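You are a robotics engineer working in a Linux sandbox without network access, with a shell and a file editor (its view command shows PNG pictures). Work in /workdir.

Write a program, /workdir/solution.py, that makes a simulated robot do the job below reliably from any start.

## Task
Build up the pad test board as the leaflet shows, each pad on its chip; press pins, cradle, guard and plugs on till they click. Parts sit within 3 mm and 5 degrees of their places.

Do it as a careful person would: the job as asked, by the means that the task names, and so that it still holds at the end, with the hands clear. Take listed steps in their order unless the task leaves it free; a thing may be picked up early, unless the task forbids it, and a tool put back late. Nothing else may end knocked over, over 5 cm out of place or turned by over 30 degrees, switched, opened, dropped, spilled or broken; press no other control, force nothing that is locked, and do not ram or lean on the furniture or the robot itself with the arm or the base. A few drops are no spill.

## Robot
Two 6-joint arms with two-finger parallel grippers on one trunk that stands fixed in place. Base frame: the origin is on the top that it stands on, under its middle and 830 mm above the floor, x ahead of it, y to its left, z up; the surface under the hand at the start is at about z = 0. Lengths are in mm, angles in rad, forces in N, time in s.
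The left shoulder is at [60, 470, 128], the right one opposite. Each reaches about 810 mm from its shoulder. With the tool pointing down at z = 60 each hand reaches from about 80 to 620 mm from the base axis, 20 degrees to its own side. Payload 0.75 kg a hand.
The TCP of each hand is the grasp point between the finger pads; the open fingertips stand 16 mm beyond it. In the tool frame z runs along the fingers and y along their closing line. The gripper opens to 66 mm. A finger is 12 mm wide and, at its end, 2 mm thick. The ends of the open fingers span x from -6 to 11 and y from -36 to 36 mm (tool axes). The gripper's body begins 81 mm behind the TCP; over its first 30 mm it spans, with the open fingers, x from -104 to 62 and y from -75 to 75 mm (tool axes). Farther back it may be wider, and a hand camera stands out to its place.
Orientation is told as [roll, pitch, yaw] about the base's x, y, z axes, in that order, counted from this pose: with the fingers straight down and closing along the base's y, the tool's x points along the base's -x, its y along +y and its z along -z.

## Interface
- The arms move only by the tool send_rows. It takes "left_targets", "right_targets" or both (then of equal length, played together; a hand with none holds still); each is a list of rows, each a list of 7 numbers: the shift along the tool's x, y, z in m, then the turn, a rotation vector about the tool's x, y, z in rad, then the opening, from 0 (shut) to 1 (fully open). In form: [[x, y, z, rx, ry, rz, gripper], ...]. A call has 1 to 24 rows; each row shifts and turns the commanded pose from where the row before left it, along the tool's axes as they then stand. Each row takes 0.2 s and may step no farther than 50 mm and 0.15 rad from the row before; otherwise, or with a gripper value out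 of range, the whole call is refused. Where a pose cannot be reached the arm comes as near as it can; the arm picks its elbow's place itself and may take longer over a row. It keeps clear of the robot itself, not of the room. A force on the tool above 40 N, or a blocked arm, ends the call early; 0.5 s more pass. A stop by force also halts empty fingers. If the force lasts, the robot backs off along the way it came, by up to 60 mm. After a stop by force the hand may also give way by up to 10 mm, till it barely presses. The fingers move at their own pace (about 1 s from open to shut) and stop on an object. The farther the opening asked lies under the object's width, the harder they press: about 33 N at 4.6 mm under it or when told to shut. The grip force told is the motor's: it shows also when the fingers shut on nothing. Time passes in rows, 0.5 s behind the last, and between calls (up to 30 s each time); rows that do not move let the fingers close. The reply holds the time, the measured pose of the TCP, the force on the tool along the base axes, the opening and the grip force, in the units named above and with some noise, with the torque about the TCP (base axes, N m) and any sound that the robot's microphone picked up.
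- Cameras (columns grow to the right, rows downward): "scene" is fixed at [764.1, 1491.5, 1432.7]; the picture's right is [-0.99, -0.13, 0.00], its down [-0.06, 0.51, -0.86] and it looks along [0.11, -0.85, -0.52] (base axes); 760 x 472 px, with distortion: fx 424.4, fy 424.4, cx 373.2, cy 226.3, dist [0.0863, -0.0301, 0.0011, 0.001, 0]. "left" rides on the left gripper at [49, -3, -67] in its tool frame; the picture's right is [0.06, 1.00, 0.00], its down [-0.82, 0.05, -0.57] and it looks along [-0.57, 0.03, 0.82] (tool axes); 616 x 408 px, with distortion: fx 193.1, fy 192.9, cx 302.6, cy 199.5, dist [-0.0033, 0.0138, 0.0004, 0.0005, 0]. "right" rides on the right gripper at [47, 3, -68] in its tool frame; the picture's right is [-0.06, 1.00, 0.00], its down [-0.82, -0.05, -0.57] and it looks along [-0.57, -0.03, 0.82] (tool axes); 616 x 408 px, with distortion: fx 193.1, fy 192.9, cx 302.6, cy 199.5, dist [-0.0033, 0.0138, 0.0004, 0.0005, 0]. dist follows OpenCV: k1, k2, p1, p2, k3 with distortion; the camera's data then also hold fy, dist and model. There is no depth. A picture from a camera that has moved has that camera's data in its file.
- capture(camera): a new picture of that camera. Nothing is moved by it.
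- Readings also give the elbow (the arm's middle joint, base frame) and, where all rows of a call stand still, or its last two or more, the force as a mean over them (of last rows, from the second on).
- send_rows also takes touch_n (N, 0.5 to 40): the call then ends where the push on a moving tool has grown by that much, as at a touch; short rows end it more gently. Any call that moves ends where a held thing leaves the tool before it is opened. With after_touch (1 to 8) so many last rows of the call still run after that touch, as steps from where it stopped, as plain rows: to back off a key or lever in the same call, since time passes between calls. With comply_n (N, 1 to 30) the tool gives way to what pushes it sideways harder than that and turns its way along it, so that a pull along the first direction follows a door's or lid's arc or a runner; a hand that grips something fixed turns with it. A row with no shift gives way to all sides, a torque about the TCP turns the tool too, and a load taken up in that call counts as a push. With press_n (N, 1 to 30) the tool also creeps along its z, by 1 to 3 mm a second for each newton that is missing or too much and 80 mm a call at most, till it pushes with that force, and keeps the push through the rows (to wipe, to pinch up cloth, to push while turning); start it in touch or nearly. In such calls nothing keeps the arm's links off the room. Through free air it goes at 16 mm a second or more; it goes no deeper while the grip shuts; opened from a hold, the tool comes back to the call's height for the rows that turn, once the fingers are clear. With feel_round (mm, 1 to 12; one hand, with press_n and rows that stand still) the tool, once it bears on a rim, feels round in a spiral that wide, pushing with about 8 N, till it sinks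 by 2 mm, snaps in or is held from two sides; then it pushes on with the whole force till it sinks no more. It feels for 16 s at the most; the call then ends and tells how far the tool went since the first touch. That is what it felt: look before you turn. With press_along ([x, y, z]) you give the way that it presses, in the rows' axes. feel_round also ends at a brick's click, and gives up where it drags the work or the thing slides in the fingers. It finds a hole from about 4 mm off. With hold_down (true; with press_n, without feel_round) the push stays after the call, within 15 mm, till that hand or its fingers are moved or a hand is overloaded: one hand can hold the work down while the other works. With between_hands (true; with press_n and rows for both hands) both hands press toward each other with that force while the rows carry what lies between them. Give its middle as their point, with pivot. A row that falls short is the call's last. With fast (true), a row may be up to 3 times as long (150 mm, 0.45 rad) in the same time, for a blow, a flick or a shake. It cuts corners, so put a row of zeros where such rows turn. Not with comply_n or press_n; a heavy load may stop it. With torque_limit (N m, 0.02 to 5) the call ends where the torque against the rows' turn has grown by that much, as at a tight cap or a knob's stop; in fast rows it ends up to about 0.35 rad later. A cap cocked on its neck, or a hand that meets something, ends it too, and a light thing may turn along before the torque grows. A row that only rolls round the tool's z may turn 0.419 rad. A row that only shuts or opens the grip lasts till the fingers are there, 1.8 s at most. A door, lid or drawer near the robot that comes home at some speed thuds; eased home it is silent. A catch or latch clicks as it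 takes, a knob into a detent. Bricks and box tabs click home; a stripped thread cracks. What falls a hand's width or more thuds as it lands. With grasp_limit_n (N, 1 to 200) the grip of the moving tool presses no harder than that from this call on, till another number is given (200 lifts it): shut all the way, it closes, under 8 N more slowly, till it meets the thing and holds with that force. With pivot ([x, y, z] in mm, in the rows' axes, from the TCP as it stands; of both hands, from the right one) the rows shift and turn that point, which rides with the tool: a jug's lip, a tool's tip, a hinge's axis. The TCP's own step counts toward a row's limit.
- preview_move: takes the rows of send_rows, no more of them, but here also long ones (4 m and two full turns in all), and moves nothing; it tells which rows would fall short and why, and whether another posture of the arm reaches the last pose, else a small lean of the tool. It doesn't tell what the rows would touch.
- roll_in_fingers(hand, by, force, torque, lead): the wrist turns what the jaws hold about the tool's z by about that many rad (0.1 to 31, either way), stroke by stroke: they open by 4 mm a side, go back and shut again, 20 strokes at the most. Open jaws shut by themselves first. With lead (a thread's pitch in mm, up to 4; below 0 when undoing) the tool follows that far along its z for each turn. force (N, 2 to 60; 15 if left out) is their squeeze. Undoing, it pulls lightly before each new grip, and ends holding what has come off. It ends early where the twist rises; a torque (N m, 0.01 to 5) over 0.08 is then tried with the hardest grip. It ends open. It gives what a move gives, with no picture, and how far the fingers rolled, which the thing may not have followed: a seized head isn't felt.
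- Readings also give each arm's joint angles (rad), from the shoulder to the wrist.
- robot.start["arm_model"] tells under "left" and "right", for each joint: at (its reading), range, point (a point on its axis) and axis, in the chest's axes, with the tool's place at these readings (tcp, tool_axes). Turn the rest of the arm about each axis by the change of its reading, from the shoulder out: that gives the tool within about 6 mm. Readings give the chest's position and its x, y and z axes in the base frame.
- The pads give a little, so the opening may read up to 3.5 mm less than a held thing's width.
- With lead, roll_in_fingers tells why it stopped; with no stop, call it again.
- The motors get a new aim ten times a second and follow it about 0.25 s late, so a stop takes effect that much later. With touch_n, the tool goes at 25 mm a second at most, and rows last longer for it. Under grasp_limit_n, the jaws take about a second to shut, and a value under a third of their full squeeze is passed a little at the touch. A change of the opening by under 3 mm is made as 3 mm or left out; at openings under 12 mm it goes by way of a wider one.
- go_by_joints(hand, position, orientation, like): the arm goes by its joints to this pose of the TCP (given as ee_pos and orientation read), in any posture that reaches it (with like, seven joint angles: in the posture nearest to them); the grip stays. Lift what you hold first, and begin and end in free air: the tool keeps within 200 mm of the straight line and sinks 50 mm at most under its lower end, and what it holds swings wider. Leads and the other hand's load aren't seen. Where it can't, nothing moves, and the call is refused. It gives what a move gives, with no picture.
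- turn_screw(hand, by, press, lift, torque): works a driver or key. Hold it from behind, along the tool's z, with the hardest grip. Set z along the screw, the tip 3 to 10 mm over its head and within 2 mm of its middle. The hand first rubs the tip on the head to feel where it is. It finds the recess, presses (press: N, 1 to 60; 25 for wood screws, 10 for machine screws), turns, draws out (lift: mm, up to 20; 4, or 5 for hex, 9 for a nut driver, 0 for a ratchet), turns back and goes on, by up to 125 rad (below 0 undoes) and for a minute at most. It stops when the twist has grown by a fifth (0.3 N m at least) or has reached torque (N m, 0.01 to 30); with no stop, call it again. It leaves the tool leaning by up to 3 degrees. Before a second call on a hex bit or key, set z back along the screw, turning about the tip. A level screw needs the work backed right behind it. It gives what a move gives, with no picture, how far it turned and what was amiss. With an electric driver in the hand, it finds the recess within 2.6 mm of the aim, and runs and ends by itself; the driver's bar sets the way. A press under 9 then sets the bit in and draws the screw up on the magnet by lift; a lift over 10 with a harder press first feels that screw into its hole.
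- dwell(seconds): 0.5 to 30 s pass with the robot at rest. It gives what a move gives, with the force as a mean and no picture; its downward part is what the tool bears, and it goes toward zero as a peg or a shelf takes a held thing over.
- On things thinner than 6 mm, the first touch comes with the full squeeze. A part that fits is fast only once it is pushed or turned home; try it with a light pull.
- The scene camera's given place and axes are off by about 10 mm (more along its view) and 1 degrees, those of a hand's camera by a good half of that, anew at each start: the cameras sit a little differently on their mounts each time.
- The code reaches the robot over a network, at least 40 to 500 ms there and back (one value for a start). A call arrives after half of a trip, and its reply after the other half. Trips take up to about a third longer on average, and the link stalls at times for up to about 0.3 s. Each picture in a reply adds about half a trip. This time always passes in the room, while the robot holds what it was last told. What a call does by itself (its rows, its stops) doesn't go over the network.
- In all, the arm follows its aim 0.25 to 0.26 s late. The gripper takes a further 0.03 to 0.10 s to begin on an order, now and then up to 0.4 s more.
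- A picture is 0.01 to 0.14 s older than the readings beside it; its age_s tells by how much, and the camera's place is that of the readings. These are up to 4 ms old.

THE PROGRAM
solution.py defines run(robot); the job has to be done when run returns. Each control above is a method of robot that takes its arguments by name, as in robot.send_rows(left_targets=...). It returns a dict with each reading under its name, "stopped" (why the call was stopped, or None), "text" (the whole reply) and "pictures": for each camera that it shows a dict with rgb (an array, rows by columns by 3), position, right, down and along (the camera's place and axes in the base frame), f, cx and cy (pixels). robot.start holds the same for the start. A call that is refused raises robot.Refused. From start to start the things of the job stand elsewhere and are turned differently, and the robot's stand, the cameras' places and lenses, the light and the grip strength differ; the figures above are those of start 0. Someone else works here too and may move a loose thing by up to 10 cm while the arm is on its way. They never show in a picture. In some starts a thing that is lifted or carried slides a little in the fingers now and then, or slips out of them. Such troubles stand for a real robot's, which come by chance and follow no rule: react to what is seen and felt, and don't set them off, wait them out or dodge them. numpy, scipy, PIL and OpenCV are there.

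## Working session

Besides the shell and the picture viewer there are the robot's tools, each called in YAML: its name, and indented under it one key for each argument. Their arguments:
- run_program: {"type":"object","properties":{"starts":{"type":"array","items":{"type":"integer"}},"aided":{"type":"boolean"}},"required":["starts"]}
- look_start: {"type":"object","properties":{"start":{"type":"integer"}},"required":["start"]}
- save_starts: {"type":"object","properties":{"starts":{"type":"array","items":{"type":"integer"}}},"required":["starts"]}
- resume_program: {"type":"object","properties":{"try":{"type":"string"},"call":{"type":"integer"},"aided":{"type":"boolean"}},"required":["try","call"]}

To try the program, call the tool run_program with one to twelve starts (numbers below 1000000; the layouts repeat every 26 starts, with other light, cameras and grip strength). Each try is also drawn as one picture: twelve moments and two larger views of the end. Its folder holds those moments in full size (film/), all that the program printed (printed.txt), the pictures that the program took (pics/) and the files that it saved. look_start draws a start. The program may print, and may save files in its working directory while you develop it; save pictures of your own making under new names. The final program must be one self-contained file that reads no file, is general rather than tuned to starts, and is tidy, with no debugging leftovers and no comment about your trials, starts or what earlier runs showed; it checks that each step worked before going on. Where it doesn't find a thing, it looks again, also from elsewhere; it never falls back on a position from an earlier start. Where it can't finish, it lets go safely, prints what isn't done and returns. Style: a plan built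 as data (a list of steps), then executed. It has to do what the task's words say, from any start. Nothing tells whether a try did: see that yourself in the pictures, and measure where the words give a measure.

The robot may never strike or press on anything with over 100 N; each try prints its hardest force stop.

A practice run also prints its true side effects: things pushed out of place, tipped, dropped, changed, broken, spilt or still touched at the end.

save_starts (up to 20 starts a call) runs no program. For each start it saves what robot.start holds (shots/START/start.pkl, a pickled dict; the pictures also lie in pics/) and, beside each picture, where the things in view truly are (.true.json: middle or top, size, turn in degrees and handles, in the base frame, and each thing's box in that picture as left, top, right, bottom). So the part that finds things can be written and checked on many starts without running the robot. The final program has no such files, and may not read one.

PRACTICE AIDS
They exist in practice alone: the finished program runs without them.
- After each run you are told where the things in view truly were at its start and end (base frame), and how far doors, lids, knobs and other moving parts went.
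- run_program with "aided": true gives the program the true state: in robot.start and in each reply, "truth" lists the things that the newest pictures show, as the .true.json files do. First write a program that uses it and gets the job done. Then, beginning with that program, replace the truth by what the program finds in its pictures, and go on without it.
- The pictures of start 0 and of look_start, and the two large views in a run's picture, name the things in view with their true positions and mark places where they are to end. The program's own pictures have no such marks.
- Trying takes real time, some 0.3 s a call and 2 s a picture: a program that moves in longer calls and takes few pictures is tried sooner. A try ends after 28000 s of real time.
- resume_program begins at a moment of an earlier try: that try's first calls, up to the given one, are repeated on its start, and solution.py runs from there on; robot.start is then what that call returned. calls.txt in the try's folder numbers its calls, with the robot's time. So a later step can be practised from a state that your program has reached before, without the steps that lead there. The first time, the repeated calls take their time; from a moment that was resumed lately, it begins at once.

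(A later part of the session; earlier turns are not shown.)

```bash
cd /workdir; cat src/a_geom.py src/b_kin.py src/e_parts.py src/e_qkinds.py
```

```text
import copy
import itertools
from collections import namedtuple

import cv2
import numpy as np
from scipy import ndimage
from scipy.optimize import least_squares
from scipy.spatial import Delaunay
from scipy.spatial.transform import Rotation

# ---------------------------------------------------------------- geometry
# Lengths are in mm. A pose is a 4 x 4 matrix, a twist is a shift and a rotation vector.

UP = np.array([0.0, 0.0, 1.0])
DOWNWARD = np.diag([-1.0, 1.0, -1.0])
DEG = np.pi / 180
norm = np.linalg.norm


def unit(v):
    return v / np.maximum(norm(v, axis=-1, keepdims=True), 1e-12)


def pose(rotation=np.eye(3), position=(0, 0, 0)):
    result = np.eye(4)
    result[:3, :3], result[:3, 3] = rotation, position
    return result


def shift(x=0.0, y=0.0, z=0.0):
    return pose(position=(x, y, z))


def rotvec(vector):
    return cv2.Rodrigues(np.array(vector, float))[0]


def turn(axis, angle):
    return pose(rotvec(np.eye(3)["xyz".index(axis)] * angle))


def inverse(t):
    return pose(t[:3, :3].T, -t[:3, :3].T @ t[:3, 3])


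def from_twist(twist):
    return pose(rotvec(twist[3:6]), twist[:3])


def to_twist(t):
    return np.concatenate([t[..., :3, 3], Rotation.from_matrix(t[..., :3, :3]).as_rotvec()], -1)


def apply(t, points):
    return np.asarray(points, float) @ t[:3, :3].T + t[:3, 3]


def heading(t):
    return np.arctan2(t[1, 0], t[0, 0])


def flat(x, y, z, yaw):
    return shift(x, y, z) @ turn("z", yaw)


def wrap(angle):
    return (angle + np.pi) % (2 * np.pi) - np.pi


def ramp(value, low, high):
    return np.clip((value - low) / (high - low), 0, 1)


def spread(millimetres, degrees):
    """Standard deviations of a twist; each argument is one number or one for each axis."""
    return np.r_[np.ones(3) * millimetres, np.ones(3) * degrees * DEG]


def lattice(*spans):
    """Points on a grid; each span is (from, to, count)."""
    return np.stack(np.meshgrid(*(np.linspace(*span) for span in spans)), -1).reshape(-1, len(spans))


def between(start, end, pace):
    """Poses on the straight way from start to end, without the first."""
    rotation = to_twist(inverse(start) @ end)[3:]
    way = end[:3, 3] - start[:3, 3]
    count = int(max(norm(way) / pace, norm(rotation) * 250 / pace)) + 1
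    return np.array([pose(start[:3, :3] @ rotvec(rotation * share), start[:3, 3] + way * share)
                     for share in np.arange(1, count + 1) / count])


# ---------------------------------------------------------------- arm kinematics

JOINTS = [0, 1, 3, 4, 5, 6]


def spin(axis, angles):
    """Rotation matrices about the y or z axis for an array of angles."""
    cos, sin = np.cos(angles), np.sin(angles)
    result = np.zeros(np.shape(angles) + (3, 3))
    i, j, k = (0, 1, 2) if axis == "z" else (2, 0, 1)
    result[..., i, i], result[..., j, j], result[..., k, k] = cos, cos, 1
    result[..., j, i], result[..., i, j] = sin, -sin
    return result


class Linkage:
    """The geometry of one arm: turret, shoulder, elbow and a wrist whose three axes meet.

    Joint angles are those that the motors read; stand, offsets and tip tell how the real arm differs."""

    def __init__(self, model, chest):
        points, angles = np.array(model["point"]), np.array(model["at"])
        self.side = np.sign(model["axis"][0][2])
        self.stand = shift(*points[1][:2], points[1, 2] + chest[2])
        self.limits = np.array(model["range"])[JOINTS]
        self.upper, self.fore = norm(points[3] - points[1]), norm(points[5] - points[3])
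        self.hand = norm(np.array(model["tcp"]) - points[5]) * UP
        self.offsets, self.tip = np.zeros(6), np.zeros(3)
        outward = (np.cos(angles[0]), self.side * np.sin(angles[0]), 0)
        self.crook = np.arctan2((points[3] - points[1]) @ outward, points[3, 2] - points[1, 2]) - angles[1]

    def chain(self, q):
        """Elbow, wrist, tool pose and the six joint axes for joint angles q (..., 6)."""
        q = q + self.offsets
        turret = self.stand[:3, :3] @ spin("z", self.side * q[..., 0])
        elbow = self.stand[:3, 3] + self.upper * (turret @ spin("y", q[..., 1] + self.crook))[..., 2]
        fore = turret @ spin("y", q[..., 1] + q[..., 2]) @ spin("z", self.side * q[..., 3])
        wrist = elbow + self.fore * fore[..., 2]
        tool = np.zeros(q.shape[:-1] + (4, 4))
        tool[..., :3, :3] = fore @ spin("y", q[..., 4]) @ spin("z", self.side * q[..., 5])
        tool[..., :3, 3], tool[..., 3, 3] = wrist + tool[..., :3, :3] @ (self.hand + self.tip), 1
        axes = [self.side * turret[..., 2], turret[..., 1], turret[..., 1],
                self.side * fore[..., 2], fore[..., 1], self.side * tool[..., :3, 2]]
        return elbow, wrist, tool, np.stack(axes, -2)

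    def forward(self, q):
        return self.chain(q)[2]

    def levers(self, q, point):
        """How a point that rides with the hand moves with each joint, and the joints' axes."""
        elbow, wrist, _, axes = self.chain(q)
        shoulder = np.broadcast_to(self.stand[:3, 3], elbow.shape)
        pivots = np.stack([shoulder, shoulder, elbow, wrist, wrist, wrist], -2)
        return np.cross(axes, np.asarray(point)[..., None, :] - pivots), axes

    def solve(self, tool):
        """Joint angles (elbow up, wrist bent forward) for tool poses, and the wrist's distance."""
        tool = inverse(self.stand) @ tool
        reach = tool[..., :3, 3] - tool[..., :3, :3] @ (self.hand + self.tip)
        distance, outward = norm(reach, axis=-1), norm(reach[..., :2], axis=-1)
        azimuth = np.arctan2(reach[..., 1], reach[..., 0])
        cosine = (distance ** 2 - self.upper ** 2 - self.fore ** 2) / (2 * self.upper * self.fore)
        bend = np.arccos(np.clip(cosine, -1, 1))
        lean = np.arctan2(outward, reach[..., 2])
        lean = lean - np.arctan2(self.fore * np.sin(bend), self.upper + self.fore * np.cos(bend))
        rest = np.swapaxes(spin("z", azimuth) @ spin("y", lean + bend), -1, -2) @ tool[..., :3, :3]
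        q = np.stack([self.side * azimuth, lean - self.crook, bend + self.crook,
                      self.side * np.arctan2(rest[..., 1, 2], rest[..., 0, 2]),
                      np.arccos(np.clip(rest[..., 2, 2], -1, 1)),
                      self.side * np.arctan2(rest[..., 2, 1], -rest[..., 2, 0])], -1)
        return q - self.offsets, distance


# ---------------------------------------------------------------- the parts

def finger_shape(opening):
    shape = Shape(1.2)
    for side in (-1, 1):
        near, far, root, back, shoulder = (np.array(
            [(8.35, -0.1, 16.35), (-1.37, -0.1, 16.38), (-18.1, 4.6, -30), (8.35, 2.04, 16.35),
             (13.6, 13.7, -10)]) + (0, opening / 2, 0)) * (1, side, 1)
        shape.line(near, far).line(far, root).line(back, shoulder)
    return shape


def board_shape(pitch):
    shape = Shape(pitch).box(0, 0, 198.5, 114.3, 0, 17.7, "top").frame(0, 0, 180, 100, 19.6)
    for x, top in ((-36, 25.6), (0, 27.6), (36, 23.6)):
        shape.box(x, 12, 26, 26, 19.6, top, "top")
    for side in (-1, 1):
        for y in (-6, 30):
            shape.rod(side * 66, y, 10.5, 19.6, 31.1, "top sides").ring(side * 66, y, 4.2, 31.1)
        shape.rod(side * 74, 12, 5.9, 19.6, 40, "sides")
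    for x in (-40, 0, 40):
        shape.rod(x, -39, 16, 19.6, 31.7).ring(x, -39, 4.4, 31.7)
    return shape


def pad_shape(pitch, thickness):
    return Shape(pitch).box(0, 0, 23.8, 23.8, 0.1, thickness - 0.1)


def sink_shape(pitch):
    shape = Shape(pitch).box(0, 0, 163.6, 55.6, 0, 6, "top foot")
    for side in (-1, 1):
        shape.ring(side * 74, 0, 6.8, 6).ring(side * 66, -18, 5.2, 6).ring(side * 66, 18, 5.2, 6)
        shape.box(0, side * 24, 89.6, 2.1, 6, 30, "top corners")
    shape.landmarks = len(shape.points)
    for y in range(-18, 19, 6):
        shape.box(0, y, 89.6, 2.1, 6, 30, "top")
    return shape


def cradle_shape(pitch):
    shape = Shape(pitch).frame(0, 0, 97, 57, 23).box(0, 0, 97, 57, 0, 15, "foot")
    for side in (-1, 1):
        shape.frame(side * 22, 0, 41.5, 41.5, 23).frame(side * 22, 0, 41.5, 41.5, 15)
        shape.ring(side * 22, 0, 34, 15)
        shape.box(0, side * 24.6, 97, 7.8, 0, 23, "").box(side * 45.6, 0, 5.8, 57, 0, 23, "")
        shape.line((48.5, side * 28.5, 0), (48.5, side * 28.5, 23))
        shape.line((-48.5, side * 28.5, 0), (-48.5, side * 28.5, 23))
    return shape.box(0, 0, 2.5, 57, 0, 23, "")


def guard_shape(pitch):
    shape = Shape(pitch).box(0, 0, 92.6, 48.3, 0.3, 15).frame(0, 0, 86.5, 42.5, 15)
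    shape.landmarks = len(shape.points)
    for bar in range(-5, 6):
        for side in (-1.2, 1.2):
            shape.line((bar * 7.22 + side, -21, 15), (bar * 7.22 + side, 21, 15))
    return shape


def fan_shape(pitch):
    return Shape(pitch).box(0, 0, 39.5, 39.5, 0.3, 19.8).ring(0, 0, 36.4, 19.8).ring(0, 0, 14.6, 20)


def pin_shape(pitch):
    shape = Shape(pitch, "dark rim", waist=29).rod(0, 0, 12.3, 30.1, 41.8, "sides").rod(0, 0, 6.6, 17.5, 28.5, "sides")
    shape.ring(0, 0, 13.6, 30.1).ring(0, 0, 13.4, 41.8)
    return shape.rod(0, 0, 9, 14.9, 17, "").rod(0, 0, 3.1, 1.5, 14.5, "sides")


def plug_shape(pitch, tone):
    return Shape(pitch, tone, waist=10).rod(0, 0, 12.6, 10.2, 31.7).rod(0, 0, 3.8, 1.5, 10.2, "sides")


def tray_shape(pitch, length, rack, holes):
    shape = Shape(pitch).box(0, 0, length, 220, 0, 8, "top").box(0, 88, rack, 22, 8, 26.5, "top")
    for x in holes:
        shape.ring(x, 88, 4.5, 26.5)
    return shape


def leaflet_shape(pitch):
    shape = Shape(pitch).line((-210, -96, 2), (210, -96, 2)).line((-210, 57, 264), (210, 57, 264))
    for side in (-210, 210):
        shape.line((side, -96, 2), (side, 57, 264))
    for step in range(12):
        front = -96 + 12.75 * (step + 1)
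        shape.box(0, (front + 62) / 2, 420, 62 - front, 0, 22 * (step + 1), "")
    return shape


def sign_shape(pitch):
    shape = Shape(pitch).line((-100, 0, 110), (100, 0, 110))
    for side in (-45, 45):
        shape.line((-100, side, 1), (100, side, 1))
        shape.line((-100, side, 1), (-100, 0, 110)).line((100, side, 1), (100, 0, 110))
    for step in range(4):
        shape.box(0, 0, 200, 67.5 - 21 * step, 0, 27 * (step + 1), "")
    return shape


FINGERTIP = np.array([3.5, 0, 16.4])
Hold = namedtuple("Hold", "pose cost final")


def solids(*boxes):
    """Boxes that a hand must stay out of, each as x, y, length, width, bottom, top."""
    return np.array([[(x - l / 2, y - w / 2, low), (x + l / 2, y + w / 2, high)] for x, y, l, w, low, high in boxes])


def box_holds(top, floors):
    """Ways to hold a block by its sides, the fingertips reaching down to one of the floors."""
    holds = []
    for rank, floor in enumerate(floors):
        for tilt in np.array([0, 8, -8, 16, -16, 24, -24, 32, -32, 40, -40, 48, -48]) * DEG:
            rotation, middle = DOWNWARD @ turn("y", tilt)[:3, :3], (floor + top) / 2
            tip = middle * UP + rotation[:, 2] * (middle - floor - 4.9 * abs(np.sin(tilt))) / np.cos(tilt)
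            holds.append(Hold(pose(rotation, tip - rotation @ FINGERTIP), 2 * tilt ** 2 + 0.5 * rank, True))
    return holds


def rod_holds(head):
    """Ways to hold a rod by its head, from along its axis to square to it and beyond.

    Only those that leave its tip on the camera's side are good for putting it in."""
    holds = []
    for tilt in (0, 15, 30, 40, 45, 50, 55, 60, 70, 83, 90, 97, 110, 120, 130):
        for signed in {tilt, -tilt}:
            rotation = DOWNWARD @ turn("y", signed * DEG)[:3, :3]
            tip = head * UP + rotation[:, 2] * (3.5 if tilt > 20 else 5)
            holds.append(Hold(pose(rotation, tip - rotation @ FINGERTIP), 0, signed <= 0))
    return holds


class Kind:
    """What all things of one sort share.

    levels are the heights of its plainest edges as it lies; paint is a word or a range of hues with their least
    saturation; turns tells how many turns about its upright leave it the same."""

    def __init__(self, name, draw, size, bulk=None, levels=(), paint=None, turns=1, width=0, holds=()):
        self.name, self.size, self.levels, self.paint = name, np.array(size), levels, paint
        self.width, self.holds, self.middle, self.round = width, holds, size[2] / 2 * UP, turns > 4
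        self.solids = solids(*(bulk or [(0, 0, size[0], size[1], 0, size[2])]))
        self.turns = np.array([turn("z", 2 * np.pi * k / turns) for k in range(turns)])
        girth = np.sqrt(max(size))
        self.shape, self.sketch = draw(girth / 5), draw(girth / 2.2)
        self.squeeze, self.holes, self.ground = 200, (), 8
        self.rests, self.rise, self.spots, self.foils = [np.eye(4)], 0, [[self.middle]], []
        self.head = (size[2] - 8) * UP if self.round else self.middle
        self.skin = np.vstack([lattice(*((a, b, int((b - a) / girth) + 2) for a, b in box.T)) for box in self.solids[:9]])


def pad_kind(name, thickness, paint):
    kind = Kind(name, lambda pitch: pad_shape(pitch, thickness), (24, 24, thickness),
                levels=[14], paint=paint, turns=4, width=24, holds=box_holds(thickness, [0.3 * thickness]))
    kind.rests, kind.rise, kind.squeeze = [np.eye(4), shift(z=8)], 2, 15
    return kind


def plug_kind(name, paint):
    kind = Kind(name, lambda pitch: plug_shape(pitch, "light" if paint == "white" else None), (13, 13, 32),
                [(0, 0, 12, 12, 10, 32), (0, 0, 3.8, 3.8, 0, 10)],
                levels=[6], paint=paint, turns=72, width=12.6, holds=rod_holds(23))
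    kind.spots = [np.outer((15, 21, 27), UP)]
    if paint == "white":
        kind.foils = [[apply(about, (9, 0, 9)) for about in kind.turns[::9]]]
    kind.rests = [shift(z=6.4) @ turn("y", 90 * DEG) @ shift(z=-21), shift(z=32) @ turn("y", np.pi)]
    return kind


BOARD = Kind("board", board_shape, (200, 116, 44), levels=[20], bulk=[
    (0, 0, 200, 116, 0, 19.6), (-36, 12, 26, 26, 0, 25.6), (0, 12, 26, 26, 0, 27.6), (36, 12, 26, 26, 0, 23.6),
    (-66, 12, 10, 46, 0, 31), (66, 12, 10, 46, 0, 31), (-74, 12, 6, 6, 0, 44), (74, 12, 6, 6, 0, 44),
    (-40, -39, 15, 15, 0, 31.7), (0, -39, 15, 15, 0, 31.7), (40, -39, 15, 15, 0, 31.7)])
SINK_TRAY = Kind("heat sink tray", lambda pitch: tray_shape(pitch, 230, 180, (-75, -25, 25, 75)), (230, 220, 26),
                 [(0, 88, 180, 22, 0, 26), *((x, -65, 20, 20, 0, 15) for x in (-65, 0, 65))],
                 levels=[6, 24])
FAN_TRAY = Kind("fan tray", lambda pitch: tray_shape(pitch, 260, 140, (-55, 0, 55)), (260, 220, 26),
                [(0, 88, 140, 22, 0, 26)], levels=[6, 24])
BOARD.ground = 19.6
SINK_TRAY.holes = [(x, 88, 11) for x in (-75, -25, 25, 75)]
FAN_TRAY.holes = [(x, 88, 16.3) for x in (-55, 0, 55)]
LEAFLET = Kind("leaflet", leaflet_shape, (420, 193, 265), levels=[6, 264], bulk=[(0, 0, 430, 203, 0, 10)] + [
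    (0, 6.4 * step - 12, 430, 178 - 12.8 * step, 0, 22.2 * (step + 1)) for step in range(12)])
SIGN = Kind("sign", sign_shape, (200, 90, 110), [(0, 0, 220, 110, 0, 60), (0, 0, 220, 65, 0, 120)],
            levels=[6, 110], paint=(20, 62, 0.4), turns=2)
POST = Kind("camera post", Shape, (100, 100, 800), [
    (0, 0, 96, 52, 0, 42), (0, 0, 52, 96, 0, 42), (0, 0, 80, 80, 0, 42), (0, 0, 66, 66, 0, 140), (-30, 0, 120, 60, 90, 800)])

FOOT = Kind("robot's foot", Shape, (260, 260, 14), [(0, 0, 270, 130, 0, 20), (0, 0, 130, 270, 0, 20), (0, 0, 220, 220, 0, 20)])

BLUE_PAD = pad_kind("blue pad", 6, (178, 225, 0.2))
PINK_PAD = pad_kind("pink pad", 4, (-55, 15, 0.12))
YELLOW_PAD = pad_kind("yellow pad", 8, (36, 66, 0.25))
SINK = Kind("heat sink", sink_shape, (164, 56, 30), [(0, 0, 164, 56, 0, 6), (0, 0, 90, 50, 0, 30)],
            levels=[6, 28], turns=2, width=50, holds=box_holds(30, [9, 16]))
PIN = Kind("pin", pin_shape, (14, 14, 42), [(0, 0, 13, 13, 30, 42), (0, 0, 9, 9, 15, 30), (0, 0, 3.6, 3.6, 0, 15)],
           levels=[6], paint="black", turns=72, width=13, holds=rod_holds(36))
PIN.rests = [shift(z=5.6) @ turn("y", 83 * DEG) @ shift(z=-26), shift(z=42) @ turn("y", np.pi)]
PIN.spots, PIN.foils = [np.outer((5, 8, 11, 16), UP), np.outer((33, 36, 39), UP)], [np.outer(range(19, 28), UP)]
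CRADLE = Kind("cradle", cradle_shape, (97, 57, 23),
              levels=[21], paint=(185, 230, 0.25), turns=2, width=57, holds=box_holds(23, [4, 11]))
CRADLE.spots = [lattice((-45, 45, 3), (-25, 25, 2), (23, 23, 1))]
FAN = Kind("fan", fan_shape, (40, 40, 20), levels=[21], paint="black", turns=4, width=40, holds=box_holds(20, [10]))
FAN.spots, FAN.foils = ([lattice((-far, far, 2), (-far, far, 2), (20, 20, 1))] for far in (16, 3))
GUARD = Kind("guard", guard_shape, (92, 48, 15),
             levels=[14], turns=2, width=48, holds=box_holds(15, [3.5, 8.5]))
RED_PLUG = plug_kind("red plug", (-18, 10, 0.35))
WHITE_PLUG = plug_kind("white plug", "white")
ORANGE_PLUG = plug_kind("orange plug", (17, 62, 0.35))
```

```bash
cd /workdir; cat src/j_scene.py src/n_stock.py src/l_moves.py
```

```text
# ---------------------------------------------------------------- finding things

class Setback(Exception):
    """Something went wrong; its text tells what."""


WORKSPACE = np.array([(-80, -620), (900, 620)])


def paper_share(shots, where):
    """How much of the leaflet's sheet, if it stood there, is brighter than most of each picture."""
    spots = lattice((-190, 190, 7), (0.1, 0.9, 5))
    spots = apply(where, np.c_[spots[:, 0], 153 * spots[:, 1] - 96, 262 * spots[:, 1] + 2])
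    bright = []
    for shot in shots:
        pixels = shot.project(spots)
        values = shot.sample(shot.smooth, pixels).mean(1)[shot.shows(pixels)]
        bright.extend(values > np.median(shot.smooth[::8, ::8].mean(2)[shot.free[::8, ::8]]))
    return np.mean(bright or 0)


def paint_seen(shots, kind, where):
    """How well the pictures show a part's paint at each group of its spots, and not at its foils."""
    def level(points):
        values = [colour_match(kind.paint, shot.sample(shot.smooth, pixels)[None])[0][shot.shows(pixels)]
                  for shot in shots for pixels in [shot.project(apply(where, points))]]
        return np.concatenate(values).mean() if any(map(len, values)) else np.nan

    if not kind.paint:
        return 1.0
    return np.nan_to_num(np.min([level(group) for group in kind.spots]) - sum(map(level, kind.foils)))


class Scene(Bench):
    """The bench, and what the pictures tell about the things on it."""

    def __init__(self, arms):
        super().__init__(arms)
        self.rng = np.random.default_rng(0)
        self.things = [Thing(POST, np.eye(4))] + [Thing(FOOT, shift(*arm.told.stand[:2, 3])) for arm in arms]
        self.board, self.assembly, self.mounted = None, copy.copy(BOARD), []
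        self.leaflet_home, self.last_seen, self.overview = None, None, []

    def loose(self, kind):
        return [thing for thing in self.of(kind) if thing not in self.mounted]

    def taken(self, point, but=()):
        """Whether a known part fills this point."""
        return any(gaps(thing.kind.solids, thing.pose, point[None, None], np.zeros(1))[0] < 1
                   for thing in self.things if thing.kind.holds and thing not in but)

    def rack_places(self, kind):
        """The poses in which rods of a kind stand in their rack."""
        trays = self.of(SINK_TRAY if kind is PIN else FAN_TRAY) if kind.round else []
        return [tray.pose @ shift(*hole) for tray in trays for hole in tray.kind.holes]

    def place_board(self, where):
        self.board.pose = where
        for thing in self.mounted:
            thing.pose = where @ thing.seat

    def add_mounted(self, thing, seat):
        thing.seat, kind, whole = seat, thing.kind, self.assembly
        self.mounted.append(thing)
        self.place_board(self.board.pose)
        whole.shape = whole.shape.joined(kind.shape, seat[:3, 3])
        whole.sketch = whole.sketch.joined(kind.sketch, seat[:3, 3])

    def screen(self, shots, *but):
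        """Tell the pictures which things stand in the view."""
        for shot in shots:
            shot.blockers = [(thing.kind.shape, thing.pose) for thing in self.things if thing not in but]
        return shots

    def find_board(self, shots):
        """Find the board in pictures whose cameras are only roughly known; True if both arms saw it."""
        board = Thing(BOARD, None)
        sightings = [sight(shot, board, guesses, 14, self.rng) for shot in shots if (guesses := green_patches(shot))]
        sightings = [each for each in sightings if each]
        if not sightings:
            return False
        poses = np.array([shot.camera @ seen for shot, _, seen, _ in sightings])
        agree = (norm(poses[:, None, :2, 3] - poses[:, :2, 3], axis=2) < 130) & (poses[:, :2, 0] @ poses[:, :2, 0].T > 0.8)
        board.pose = poses[agree.sum(1).argmax()]
        sightings = [each for each, good in zip(sightings, agree[agree.sum(1).argmax()]) if good]
        self.things = [thing for thing in self.things if thing is not self.board] + [board]
        self.board = board
        adjust(self.arms, sightings)
        return len({shot.arm for shot, _, _, _ in sightings}) == len(self.arms)

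    def calibrate(self, shots, doubts):
        """Refine the arms' models on the board and the trays, which lie within doubt mm of where they seem."""
        for doubt in doubts:
            for shot in shots:
                shot.refresh()
            sightings = [sight(self.screen([shot], thing)[0], thing, [thing.pose], doubt, self.rng)
                         for thing in self.of(BOARD, SINK_TRAY, FAN_TRAY) for shot in shots
                         if self.share_seen(shot, thing) > 0.4]
            if any(sightings):
                adjust(self.arms, [each for each in sightings if each])
                self.place_board(self.board.pose)
        for shot in shots:
            shot.refresh()

    def share_seen(self, shot, thing):
        """How much of a thing's outline the picture shows from near enough."""
        line = shot.camera[:3, 3] - thing.centre
        if norm(line) > 650 or line[2] < 0.45 * norm(line):
            return 0
        whole = thing.kind.sketch.outline(apply(inverse(thing.pose), shot.camera[:3, 3]))[0]
        return len(self.screen([shot], thing)[0].outline(thing.kind.sketch, thing.pose)[0]) / len(whole)

    def find_furniture(self, shots):
        """Find the leaflet, the signs and the trays."""
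        self.things = self.of(POST, FOOT, BOARD)
        wide = PlanView(shots, (-250, -780), (920, 780), 5, self)
        self.things += [Thing(SIGN, where) for score, where in wide.suggest(SIGN, (), 1, 0) if score > 0.25]
        self.pick_out(shots, wide, LEAFLET, 14)
        close = PlanView(shots, *WORKSPACE, 3.5, self)
        for kind in (SINK_TRAY, FAN_TRAY):
            self.pick_out(shots, close, kind, 4)

    def pick_out(self, shots, plan, kind, count):
        """Add the likeliest of the places for a large thing that stands on the top."""
        sigma, candidates = spread((15, 12, 0.01), (0.01, 0.01, 3)), []
        self.screen(shots)
        for score, where in plan.suggest(kind, (), count, 30):
            if all(norm(where[:2, 3] - thing.pose[:2, 3]) > 130 for thing in self.things):
                for slide in (0, -25, 25):
                    fit = fit_shape(shots, kind.sketch, where @ shift(slide), sigma, (10, 7, 5, 3))
                    paper = paper_share(shots, fit.pose) - 0.7 if kind is LEAFLET else 0
                    candidates.append((fit.score * min(1, fit.count / 100) + score + paper / 2, fit.pose))
        score, where = max(candidates, key=lambda pair: pair[0], default=(0, None))
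        if score > 0.55:
            self.things.append(Thing(kind, where))

    def fit_part(self, shots, kind, guess):
        """The best fit near a guess; a lying rod is taken to lie flat unless it clearly leans on something."""
        if not kind.round or abs(guess[2, 2]) > 0.9:
            return best_fit(shots, kind, [guess], spread(4, (5, 5, 0.01 if kind.round else 5)), self.rng, 2, 12)
        eye, length = np.mean([shot.camera[:3, 3] for shot in shots], 0), kind.size[2] - 7
        ends = apply(guess, np.outer((0, length), UP))
        slope, poses = length * (guess[2, 2] - kind.rests[0][2, 2]), []
        for rise in ((slope, 0), (slope + 10, -3), (0, 0))[:2 + (abs(slope) > 3)]:
            tip, head = ends + (eye - ends) * (rise / (eye - ends)[:, 2])[:, None]
            axis = unit(head - tip)
            poses.append(upright(kind, pose(np.c_[axis, axis, axis], head - axis * length)))
        lying = best_fit(shots, kind, poses[:1], spread(4, (14, 1, 0.01)), self.rng, 1, 12)
        leaning = best_fit(shots, kind, poses[1:], spread(4, (14, 14, 0.01)), self.rng, 1, 12)
        return leaning if leaning.score > lying.score + 0.05 else lying

    def merit(self, shots, kind, fit):
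        """How sure it is, from 0 to 1, that a loose part lies where the fit puts it."""
        points = apply(fit.pose, kind.skin)
        afloat = abs((points[:, 2] - self.level(points)).min()) - 4 * kind.rise
        afloat *= not any(gaps(thing.kind.solids, thing.pose, points[None], 0 * points[:, 0])[0] < 3 for thing in self.mounted)
        framed = max(shot.shows(shot.project(points)).mean() for shot in shots)
        return (fit.score * min(1, fit.count / 30) * ramp(afloat, 30, 5) * ramp(framed, 0.4, 0.85)
                * ramp(paint_seen(shots, kind, fit.pose), -0.2, 0.33))

    def recognise(self, shots, kind, around, reach, but=()):
        """The merits and poses, best first, of the parts of a kind that close pictures show around a place."""
        others = [thing for thing in self.things if thing not in but]
        reach += max(kind.size) / 2 + 8
        plan = PlanView(self.screen(shots, *but), around[:2] - reach, around[:2] + reach, 1 + max(kind.size) / 120, self)
        guesses = [guess for _, guess in plan.suggest(kind, others, 10 if kind.round else 3, 9, 15)]
        guesses += [where for where in self.rack_places(kind) if norm(where[:2, 3] - around[:2]) < reach]
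        guesses += [thing.pose for thing in but]
        fits = [self.fit_part(shots, kind, guess) for guess in guesses]
        return distinct([(self.merit(shots, kind, fit), fit.pose) for fit in fits], [kind.head], 0.8 * kind.width, 4)


# ---------------------------------------------------------------- taking stock

# The loose parts, those that are plainest to see first.
STOCK = {SINK: 1, CRADLE: 1, GUARD: 1, FAN: 2, BLUE_PAD: 1, YELLOW_PAD: 1, PINK_PAD: 1,
         RED_PLUG: 1, ORANGE_PLUG: 1, PIN: 4, WHITE_PLUG: 1}
SURE, LIKELY = 0.62, 0.42


def comb(scene, points, distance):
    """Pictures of many places, each taken by the nearer arm."""
    shots = []
    for arm in scene.arms:
        own = [point for point in points if scene.nearest_arm(point) is arm]
        if own:
            make_way(scene, arm)
        while own:
            point = own.pop(norm(np.array(own) - arm.tool[:3, 3], axis=1).argmin())
            shots += look_at(scene, arm, point, distance)
    return shots


def best_shots(shots, point, count=3):
    """The pictures that show a place from nearest and most steeply."""
    def worth(shot):
        line = shot.camera[:3, 3] - point
        framed = shot.shows(shot.project(point + lattice((-25, 25, 3), (-25, 25, 3), (0, 0, 1)))).mean()
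        return framed ** 2 * line[2] / norm(line) ** 2.5

    return sorted(shots, key=worth)[-count:]


def look_closely(scene, kind, point):
    arm = scene.nearest_arm(point)
    make_way(scene, arm)
    shots = look_at(scene, arm, point, 130 + max(kind.size) / 3)
    return shots and shots + look_aside(scene, arm)


def note_parts(scene, shots, centres, reach, kinds):
    """Add the missing parts that the pictures show around some places, with a closer look where in doubt."""
    plans = [PlanView(shots, centre[:2] - reach, centre[:2] + reach, 2, scene) for centre in centres]
    for kind in kinds:
        missing = STOCK[kind] - len(scene.of(kind))
        if missing <= 0:
            continue
        hints = [each for plan in plans for each in plan.suggest(kind, scene.things, 12, 20)]
        hints = distinct(hints, [kind.middle], 20, 2 * missing + (8 if kind.round else 2))
        hints += [(0, where) for where in scene.rack_places(kind)]
        found = []
        for _, where in hints:
            point = apply(where, kind.middle)
            found += scene.recognise(best_shots(shots, point), kind, point, 6)
        note(kind.name, np.array([merit for merit, _ in distinct(found, [kind.head], 0.8 * kind.width, missing + 4)]))  #D
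        for merit, where in distinct(found, [kind.head], 0.8 * kind.width, missing + 4):
            point = apply(where, kind.middle)
            if len(scene.of(kind)) == STOCK[kind] or merit < 0.1 or scene.taken(apply(where, kind.head)):
                continue
            if merit < SURE and (close := look_closely(scene, kind, point)):
                merit, where = max(scene.recognise(close, kind, point, 10), key=lambda pair: pair[0], default=(0, None))
                note(" closer", merit)  #D
            if merit > LIKELY and not scene.taken(apply(where, kind.head)):
                scene.things.append(Thing(kind, where))
                check_truth(scene.things[-1])  #D


def take_stock(scene, kinds=tuple(STOCK), reach=270):
    """Go over the trays, the board and the top around them, and note where the parts lie."""
    grounds = scene.of(SINK_TRAY, FAN_TRAY, BOARD)
    points = [apply(tray.pose, point) for tray in grounds
              for point in lattice((60 - reach, reach - 60, 4), (80 - reach, reach - 80, 4), (10, 10, 1))
              if tray is not scene.board]
    shots = comb(scene, points + [scene.board.centre], 200)
    scene.calibrate(scene.overview + shots, (3,))
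    note_parts(scene, shots, [ground.centre for ground in grounds], reach, kinds)


def find(scene, kind):
    """The loose parts of a kind; where none is known, they are looked for, first where the last one was lost."""
    if not scene.loose(kind) and scene.last_seen is not None:
        points = scene.last_seen * (1, 1, 0) + lattice((-65, 65, 2), (-65, 65, 2), (15, 15, 1))
        note_parts(scene, comb(scene, [*points, points.mean(0)], 190), [scene.last_seen], 150, [kind])
    scene.last_seen = None
    if not scene.loose(kind):
        take_stock(scene, [kind], scene.rng.uniform(260, 330))
    if not scene.loose(kind):
        raise Setback(f"no {kind.name} is to be seen")
    return scene.loose(kind)


# ---------------------------------------------------------------- moving and looking

# Where a hand overlooks the bench: azimuth toward the middle, distance from the shoulder, height, lean and roll.
LOOKOUTS = [(-5, 300, 320, 5, 20), (40, 270, 330, 0, -30), (90, 250, 330, 0, -20), (72, 440, 310, 5, 30),
            (58, 500, 310, 20, -10), (40, 440, 310, 5, -40), (35, 570, 310, 35, 0), (18, 480, 310, 15, 40),
            (10, 570, 310, 35, -10), (-5, 450, 310, 10, -30)]
OUTER_LOOKOUTS = [(-5, 450, 310, 10, -30), (-40, 430, 320, 10, 0), (-65, 330, 340, 0, 30), (-95, 330, 340, 0, 0)]


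def lookout(arm, azimuth, distance, height, lean, roll):
    side = arm.link.side
    above = shift(*arm.told.stand[:2, 3]) @ turn("z", side * azimuth * DEG) @ shift(distance, 0, height)
    return arm.link.solve(above @ turn("y", -lean * DEG) @ turn("z", side * roll * DEG) @ pose(DOWNWARD))[0]


def sweep(arm, q):
    """Swing to a posture at its height, above everything on the bench."""
    way = np.linspace(arm.q, q, int(np.abs(q - arm.q).max() / 0.1) + 3)[1:]
    if not arm.follow(at_height(arm.link, way, arm.link.forward(q)[2, 3])):
        raise Setback(f"the {arm.name} arm met something")


def go(scene, arm, q, but=()):
    """Take an arm, with what it holds, to a posture along a free way."""
    way = scene.route(arm, q, but)
    if way is None:
        raise Setback(f"the {arm.name} arm has no free way")
    if not arm.follow(way):
        raise Setback(f"the {arm.name} arm was stopped: {arm.reply['stopped']}")


def park(scene, arm):
    home = lookout(arm, *LOOKOUTS[0])
    if np.abs(arm.q - home).max() > 0.15:
        go(scene, arm, home)


def make_way(scene, arm):
    park(scene, scene.other(arm))


def look_at(scene, arm, point, distance, but=(), anyhow=False):
    """A picture of a point, from steeply above and near to where the arm is unless anyhow is set."""
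    for extra, lean in ((0, 30), (0, 50), (60, 60), (140, 65)):
        q, steepness = scene.views(arm, point, distance + extra, scene.rng, lean + 20 * anyhow, but)
        for k in np.argsort(0.1 * np.abs(q - arm.q).max(1) - steepness if not anyhow else 0 * steepness)[:3]:
            if scene.route(arm, q[k]) is not None:
                go(scene, arm, q[k])
                return [arm.look()]
    return []


def look_aside(scene, arm, by=45):
    """A picture from beside the place where the arm is."""
    for step in ((0, by, 0), (0, -by, 0), (by, 0, -10), (-by, 0, -10), (0, by, -30), (0, -by, -30)):
        q, reach = arm.link.solve(arm.tool @ shift(*step))
        if within_reach(q, reach) and np.abs(q - arm.q).max() < 0.6 and scene.room(arm, q, arm.opening).min() > 8:
            arm.follow([q])
            return [arm.look()]
    return []
```

```bash
cd /workdir; cat src/k_grasp.py; cat x/dbg0.py x/dbg1.py
```

```text
# ---------------------------------------------------------------- choosing grasps

Move = namedtuple("Move", "cost arm hold opening pick goal")
Push = namedtuple("Push", "cost arm pick way goal")
Picks = namedtuple("Picks", "costs postures openings holds")
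HOPELESS, DETOUR = 100.0, 3.0


def upright(kind, where):
    """The same pose, with a lying rod rolled so that its y axis is level."""
    axis = where[:3, 2]
    if not kind.round or abs(axis[2]) > 0.95:
        return where
    across = unit(np.cross(UP, axis))
    return pose(np.c_[np.cross(across, axis), across, axis], where[:3, 3])


def symmetries(kind, where):
    """The poses in which a thing is the same to a hand whose fingers close level."""
    lying = kind.round and abs(where[2, 2]) < 0.95
    return upright(kind, where) @ (kind.turns[::36] if lying else kind.turns)


def tool_costs(bench, arm, tools, openings, but, slack=2, near=None):
    """The costs and joint angles of coming down to tool poses; beyond HOPELESS, they tell how far from possible.

    slack is how far the hand may seem to cut into things; near is a posture to stay close to."""
    q, reach = arm.link.solve(tools)
    inside = np.minimum(q - LOWEST, HIGHEST - q)
    cost = (np.square(ramp(inside, 0.3, 0)).sum(1) + ramp(reach, 560, REACH)
            + 0.1 * np.square(q[:, 3]) + 0.02 * np.square(q[:, 5]) + (1 + tools[:, 2, 2]))
    cost += 0 if near is None else 2 * ramp(np.abs(q - near).max(1), 0.2, 0.6)
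    cost += sum(2 * ramp(np.abs(q - failure).max(1), 0.25, 0.1) for failure in arm.failures)
    excess = np.max([(reach - REACH) / 3, -50 * inside.min(1), 50 * (tools[:, 2, 2] + 0.55 - 0.05 * slack)], 0)
    reached = excess < 0
    if reached.any():
        room = np.minimum(*(bench.room(arm, each, np.broadcast_to(openings, len(q))[reached], but) for each in (
            q[reached], at_height(arm.link, q[reached], tools[reached, 2, 3] + 20))))
        room[:, 0] += 2.5
        cost[reached] += 18 * np.square(ramp(room, 3, -6)).sum(1)
        excess[reached] = -slack - room.min(1)
    return np.where(excess > 0, HOPELESS + excess, cost), q


def hold_costs(bench, arm, kind, where, holds, openings, but, slack=2, near=None):
    """For each hold of a thing at this pose: the best way for the open hand to be there."""
    tools = np.repeat(symmetries(kind, where) @ np.array(holds)[:, None], len(openings), 1)
    ranks = np.tile(np.arange(len(openings)), tools.shape[:2])[:, :tools.shape[1]]
    costs, q = tool_costs(bench, arm, tools.reshape(-1, 4, 4), np.array(openings)[ranks.ravel()], but, slack, near)
    costs = np.where(costs < HOPELESS, costs, np.inf).reshape(ranks.shape) + 0.6 * ranks
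    best = np.arange(len(costs)), costs.argmin(1)
    return Picks(costs[best], q.reshape(*ranks.shape, 6)[best], np.array(openings)[ranks[best]], np.array(holds))


def square_picks(bench, arm, thing, where, near=None):
    kind = thing.kind
    openings = [min(kind.width + extra, OPEN) for extra in (12, 6)]
    picks = hold_costs(bench, arm, kind, where, [hold.pose for hold in kind.holds], openings, [thing], near=near)
    return picks._replace(costs=picks.costs + [hold.cost for hold in kind.holds])


def straddle(kind, where, tools, margins):
    """Tool poses, moved along their closing lines, and openings that leave these two margins beside a part."""
    rim = apply(where, kind.shape.edges(apply(inverse(where), 5000 * UP))[0])
    rim = np.vstack([rim[rim[:, 2] > rim[:, 2].min() + depth - 1] - depth * UP for depth in (0, 6, 12)])
    x, y, z = np.moveaxis((rim - tools[:, None, :3, 3]) @ tools[:, :3, :3] - FINGERTIP, -1, 0)
    passed = (z < 1) & (x > 0.36 * z - 7) & (x < 7 - 0.2 * z)
    low, high = np.where(passed, y, 99).min(1) - margins[:, 0], np.where(passed, y, -99).max(1) + margins[:, 1]
    tools[:, :3, 3] += tools[:, :3, 1] * (low + high)[:, None] / 2
    return tools, high - low


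def askew_picks(bench, arm, thing, where, near=None):
    """Ways to take a part that lies too far off or too near a wall: the hand comes turned, rolled or off the
    middle, and the part turns into the fingers as they shut."""
    kind, rng = thing.kind, np.random.default_rng(0)
    places, square = symmetries(kind, where), np.array([hold.pose for hold in kind.holds])
    # Each way is a shift along the part, one along the fingers, a turn, a roll and the margins beside the part.
    low, high, usual, scale = np.transpose(
        [(-17, 5, 0, 8), (-1.5, 1, 0, 1), (-0.8, 0.8, 0, 0.26), (-0.55, 0.55, 0, 0.2)] + 2 * [(0, 6, 6, 4)]
        if kind.round else
        [(10 - kind.size[0] / 2, kind.size[0] / 2 - 10, 0, 20), (-2, 3, 0, 2), (-0.6, 0.6, 0, 0.2), (-0.18, 0.18, 0, 0.08)]
        + 2 * [(2, 6, 6, 3)])
    ways, seeds = np.tile(usual, (1600, 1)), rng.integers((len(places), len(square)), size=(1600, 2))
    for share in (0.3, 0.15, 0.08, 0.04):
        if len(ways) < 100:
            ways, seeds = np.tile(ways, (12, 1)), np.tile(seeds, (12, 1))
        ways[40:] = np.clip(ways[40:] + rng.normal(size=ways[40:].shape) * share * (high - low), low, high)
        holds = square[seeds[:, 1]]
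        holds[:, 2 * kind.round, 3] += ways[:, 0]
        holds[:, :3, 3] += holds[:, :3, 2] * ways[:, 1:2]
        tools = places[seeds[:, 0]] @ holds
        skew = (Rotation.from_rotvec(ways[:, 2:3] * UP)
                * Rotation.from_rotvec(ways[:, 3:4] * np.cross(tools[:, :3, 1], UP))).as_matrix()
        lever = tools[:, :3, :3] @ (FINGERTIP - 3.5 * UP)
        tools[:, :3, 3] += lever - np.einsum("nij,nj->ni", skew, lever)
        tools[:, :3, :3] = skew @ tools[:, :3, :3]
        tools, openings = straddle(kind, where, tools, ways[:, 4:])
        costs, q = tool_costs(bench, arm, tools, np.clip(openings, 0, OPEN), [thing], near=near)
        misfit = np.abs(openings - OPEN / 2 - 4) - OPEN / 2 + 4
        costs = np.where(misfit > 0, np.maximum(costs, HOPELESS) + misfit, costs)
        costs += np.square((ways - usual) / scale).sum(1) * np.where(costs < HOPELESS, 1, 0.1)
        best = np.argsort(costs)[:40]
        ways, seeds = ways[best], seeds[best]
    best = best[np.unique(seeds, axis=0, return_index=True)[1]]
    return Picks(np.where(costs < HOPELESS, costs, np.inf)[best], q[best], openings[best], holds[best])


def place_costs(bench, arm, thing, where, holds, wanted):
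    costs = np.full(len(holds), np.inf)
    if np.any(wanted):
        costs[wanted] = hold_costs(bench, arm, thing.kind, where, holds[wanted], [thing.kind.width + 6], [thing]).costs
    return costs


def cheapest(arm, picks, further, goal):
    total = picks.costs + further
    k = total.argmin()
    return Move(total[k], arm, picks.holds[k], picks.openings[k], picks.postures[k], goal)


def free_spots(scene, thing):
    """Poses in which a thing could lie well clear of all others."""
    kind = thing.kind
    points = np.c_[scene.rng.uniform((60, -420), (760, 420), (4000, 2)), np.zeros(4000)]
    around = points[:, None] + lattice((-1, 1, 3), (-1, 1, 3), (0, 0, 1)) * (max(kind.size) / 2 + 12)
    levels = scene.level(around)
    good = (np.ptp(levels, axis=1) == 0) & (norm(points[:, :2] - scene.board.pose[:2, 3], axis=1) < 330)
    good &= scene.on_top(around).all(1)
    for other in scene.things:
        if other is not thing:
            good &= gaps(other.kind.solids, other.pose, around, np.zeros(9)) > 22
    return [flat(*point[:2], level, scene.rng.uniform(-np.pi, np.pi)) @ kind.rests[0]
            for point, level in zip(points[good], levels[good, 0])]


def pushed(thing, point, way):
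    """Where a thing comes to lie when a point of it is pushed along a level way."""
    where, gyration = thing.pose, norm(thing.kind.size) / 3.8
    for share in np.arange(10) / 10:
        centre = apply(where, thing.kind.middle)
        lever = np.cross(UP, point + share * way - centre) / gyration
        slide = np.linalg.solve(np.eye(3) + np.outer(lever, lever), way / 10)
        where = shift(*centre + slide) @ turn("z", lever @ slide / gyration) @ shift(*-centre) @ where
    return where


def pushing_posture(scene, arm, thing, point, way, near):
    """The cost and joint angles of the best way to set shut fingers before a point that is to be pushed."""
    tools = random_attitudes(scene.rng, 500, (-55, 55), 25)
    tools = tools[tools[:, :3, 2] @ unit(way) > -0.3]
    tools[:, :3, 3] = point - 12 * unit(way) - tools[:, :3, :3] @ FINGERTIP
    tools[:, 2, 3] += np.abs(tools[:, 2, :2]) @ (5, 2)
    costs, q = tool_costs(scene, arm, tools, 0, (), 0, near)
    for share in (0.5, 1):
        further = tool_costs(scene, arm, shift(*share * (way + 9 * unit(way))) @ tools, 0, [thing], 0)[0]
        costs = np.maximum(costs, further)
    return costs.min(), q[costs.argmin()]


def choose_push(scene, thing, arms, near):
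    """The push with shut fingers that leaves a part easiest to grasp."""
    def clearance(where):
        points = apply(where, thing.kind.skin)
        return np.array([(points[:, 2] - scene.level(points)).min()] + [
            gaps(other.kind.solids, other.pose, points[None], 0 * points[:, 0])[0]
            for other in scene.things if other is not thing])

    best, skin = Push(np.inf, arms[0], None, None, None), apply(thing.pose, thing.kind.skin)
    sideways = upright(thing.kind, thing.pose)[:2, 1]
    for quarter, place, length in itertools.product(range(4), (0.08, 0.5, 0.92), (25, 45, 70)):
        frame = flat(0, 0, 0, np.arctan2(sideways[1], sideways[0]) + quarter * np.pi / 2)
        x, y, z = apply(inverse(frame), skin).T
        across = y.min() + place * np.ptp(y)
        point, way = apply(frame, (x[np.abs(y - across) < 7].min(), across, 0)), length * frame[:3, 0]
        point[2] = scene.level(point + np.outer(np.linspace(-0.6, 1, 9), way)).max() + 2.5
        goal = pushed(thing, point, way)
        if (z[np.abs(y - across) < 7].max() < point[2] + 4 or goal[:2, 1] @ thing.pose[:2, 1] < 0.5
                or (clearance(goal) < np.minimum(clearance(thing.pose), 2) - 2).any()):
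            continue
        centre = apply(goal, thing.kind.middle)
        venture = 0.1 * norm(centre - thing.centre) * (not scene.on_top(centre))
        for arm in arms:
            cost, q = pushing_posture(scene, arm, thing, point, way, near)
            cost += venture + DETOUR
            if cost < min(best.cost, HOPELESS):
                cost += min(askew_picks(scene, each, thing, goal).costs.min() for each in scene.arms) + DETOUR
                best = min(best, Push(cost, arm, q, way + 9 * unit(way), goal), key=lambda push: push.cost)
    return best


def choose_move(scene, thing, seat, planned=None, limit=np.inf):
    """The best way to bring a thing to its seat, or else to a spot from where that is easy.

    Ways that cost more than limit are of no interest."""
    arms, near = ([planned.arm], planned.pick) if planned else (scene.arms, None)
    picks = {arm: square_picks(scene, arm, thing, thing.pose, near) for arm in arms}
    final = np.array([hold.final for hold in thing.kind.holds])
    seats = {arm: place_costs(scene, arm, thing, seat, picks[arms[0]].holds, final) for arm in scene.arms}
    best = min((cheapest(arm, picks[arm], seats[arm], seat) for arm in arms), key=lambda move: move.cost)
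    if min(best.cost, limit) > 2 * DETOUR and min(picks[arm].costs.min() for arm in arms) > DETOUR:
        for arm in arms:
            picks[arm] = Picks(*map(np.concatenate, zip(picks[arm], askew_picks(scene, arm, thing, thing.pose, near))))
    easiest = min(picks[arm].costs.min() for arm in arms)
    spots = [planned.goal] if isinstance(planned, Move) and planned.goal is not seat else []
    for count, spot in enumerate(spots + free_spots(scene, thing) if easiest + 2 * DETOUR < best.cost else []):
        if min(best.cost, limit) < easiest + DETOUR + 0.7 + count / 30:
            break
        onward = min((square_picks(scene, arm, thing, spot).costs + seats[arm]).min() for arm in scene.arms)
        for arm in arms if onward / 2 + DETOUR + easiest < best.cost else []:
            places = place_costs(scene, arm, thing, spot, picks[arm].holds, np.isfinite(picks[arm].costs))
            best = min(best, cheapest(arm, picks[arm], places + onward / 2 + DETOUR, spot), key=lambda move: move.cost)
    if min(best.cost, limit) > 4 * DETOUR and easiest > 2 * DETOUR:
        return min(best, choose_push(scene, thing, arms, near), key=lambda move: move.cost)
    return best
import pickle,time,sys,os,traceback
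import numpy as np
np.set_printoptions(linewidth=200,suppress=True,precision=2)
class DBG: calls=0; now=0; truth={}; last=None; scene=None; views=[]
def _f(v):
    if isinstance(v,(float,np.floating)): return f'{v:.2f}'
    if isinstance(v,np.ndarray): return '['+' '.join(f'{x:.2f}'.rstrip('0').rstrip('.') if abs(x)<10 else f'{x:.0f}' for x in v.ravel())+']'
    return str(v)
def note(*a): print(f'  #{DBG.calls}',*map(_f,a),flush=True)
def heard(arm,reply):
    for l in reply['text'].split('\n'):
        if l.startswith('heard') or 'out of reach' in l: note('TEXT',arm.name,l[:120])
    if reply.get('stopped'): note('STOPPED',arm.name,str(reply['stopped'])[:140],arm.force)
TN={'heat sink':'heat sink','cradle':'fan cradle','guard':'fan guard','fan':'cooling fan','pin':'push pin','pad':'gap pad','plug':'sensor plug'}
def check_truth(thing):
    n=thing.kind.name; n=TN.get(n) or TN[n.split()[-1]]; T=[np.array(t['centre']) for t in DBG.truth.get(n,[])]
    if T:
        e=min((thing.centre-t for t in T),key=np.linalg.norm); note('  truth',thing.kind.name,thing.centre,'err',e,'tilt',int(np.degrees(np.arccos(thing.pose[2,2].clip(-1,1)))),'!!!' if np.linalg.norm(e)>8 else '')
def keep(shots,kind,where): DBG.views.append((DBG.calls,kind,where,[copy.copy(s) for s in shots]))
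def trace(arm,*a):
    with open('trace.txt','a') as f: print(f'#{DBG.calls}',*map(_f,a),file=f)


class Spy:
    def __init__(s,robot): s.__dict__['r']=robot
    def __getattr__(s,k):
        f=getattr(s.r,k)
        if k in('start','Refused'): return f
        def g(**a):
            r=f(**a); DBG.calls+=1; DBG.last=r; DBG.now=r.get('time',DBG.now)
            for t in r.get('truth') or []:
                if 'size' in t: DBG.truth[t['name']]=[u for u in DBG.truth.get(t['name'],[]) if norm(np.subtract(u['centre'],t['centre']))>6]+[t]
            return r
        return g
def _shot_state(s):
    d=dict(s.__dict__); d['rgb']=cv2.imencode('.png',d['rgb'])[1]; d.pop('smooth'); d['free']=np.packbits(d['free'],1); d['blockers']=[]; return d
def _shot_load(s,d):
    s.__dict__.update(d); s.rgb=cv2.imdecode(d['rgb'],1); s.free=np.unpackbits(d['free'],1).astype(bool); s.smooth=cv2.GaussianBlur(s.rgb.astype(np.float32),(0,0),.6)
Shot.__getstate__=_shot_state; Shot.__setstate__=_shot_load
_G=globals()
class _P(pickle.Pickler):
    def persistent_id(s,o):
        if isinstance(o,Spy): return 'robot'
        if isinstance(o,Kind):
            for k,v in _G.items():
                if v is o: return k
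        if isinstance(o,type) and _G.get(o.__name__) is o and o.__module__==Arm.__module__: return o.__name__
class _U(pickle.Unpickler):
    robot=None
    def persistent_load(s,k): return _U.robot if k=='robot' else _G[k]
def dump(obj,path):
    with open(path,'wb') as f: _P(f,2).dump(obj)
def undump(path): return _U(open(path,'rb')).load()
def snapshot(scene,tag):
    o=scene.overview; scene.overview=[]
    for a in scene.arms: a.reply={k:v for k,v in a.reply.items() if k!='pictures'}
    dump((scene,DBG.calls),f'state_{tag}.pkl'); scene.overview=o
_carry_out=carry_out
def carry_out(scene,step):
    DBG.scene=scene; k=[i for i,s in enumerate(PLAN+TIDYING) if s is step]
    if k: snapshot(scene,k[0])
    t=time.time(); print(f'== {k} {step.what} call {DBG.calls} t={DBG.now:.0f}',flush=True); ok=_carry_out(scene,step); note('ok' if ok else 'FAILED',f'{time.time()-t:.0f}s'); return ok
_run=run
def run(robot):
    spy=_U.robot=Spy(robot)
    try:
        if RESUME:
            f=f'/workdir/runs/{RESUME[0]}/state_{RESUME[1]}.pkl'; scene,DBG.calls=undump(f if os.path.exists(f) else f'/workdir/runs/{RESUME[0]}/state_end.pkl')
            for a in scene.arms: a.__dict__={**dict(strain=np.zeros(6),aim=a.q+sag(a.q),failures=[]),**a.__dict__}
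            scene.assembly.__dict__={**BOARD.__dict__,**scene.assembly.__dict__}
            for s in (PLAN+TIDYING)[RESUME[1]:RESUME[2]]:
                if not carry_out(scene,s): break
        else: _run(spy)
    except Exception: print(traceback.format_exc()[-900:])
    finally:
        if DBG.scene: snapshot(DBG.scene,'end')
        if DBG.views: dump(DBG.views,'views.pkl')
    if QUIET: print("."*1990)
```

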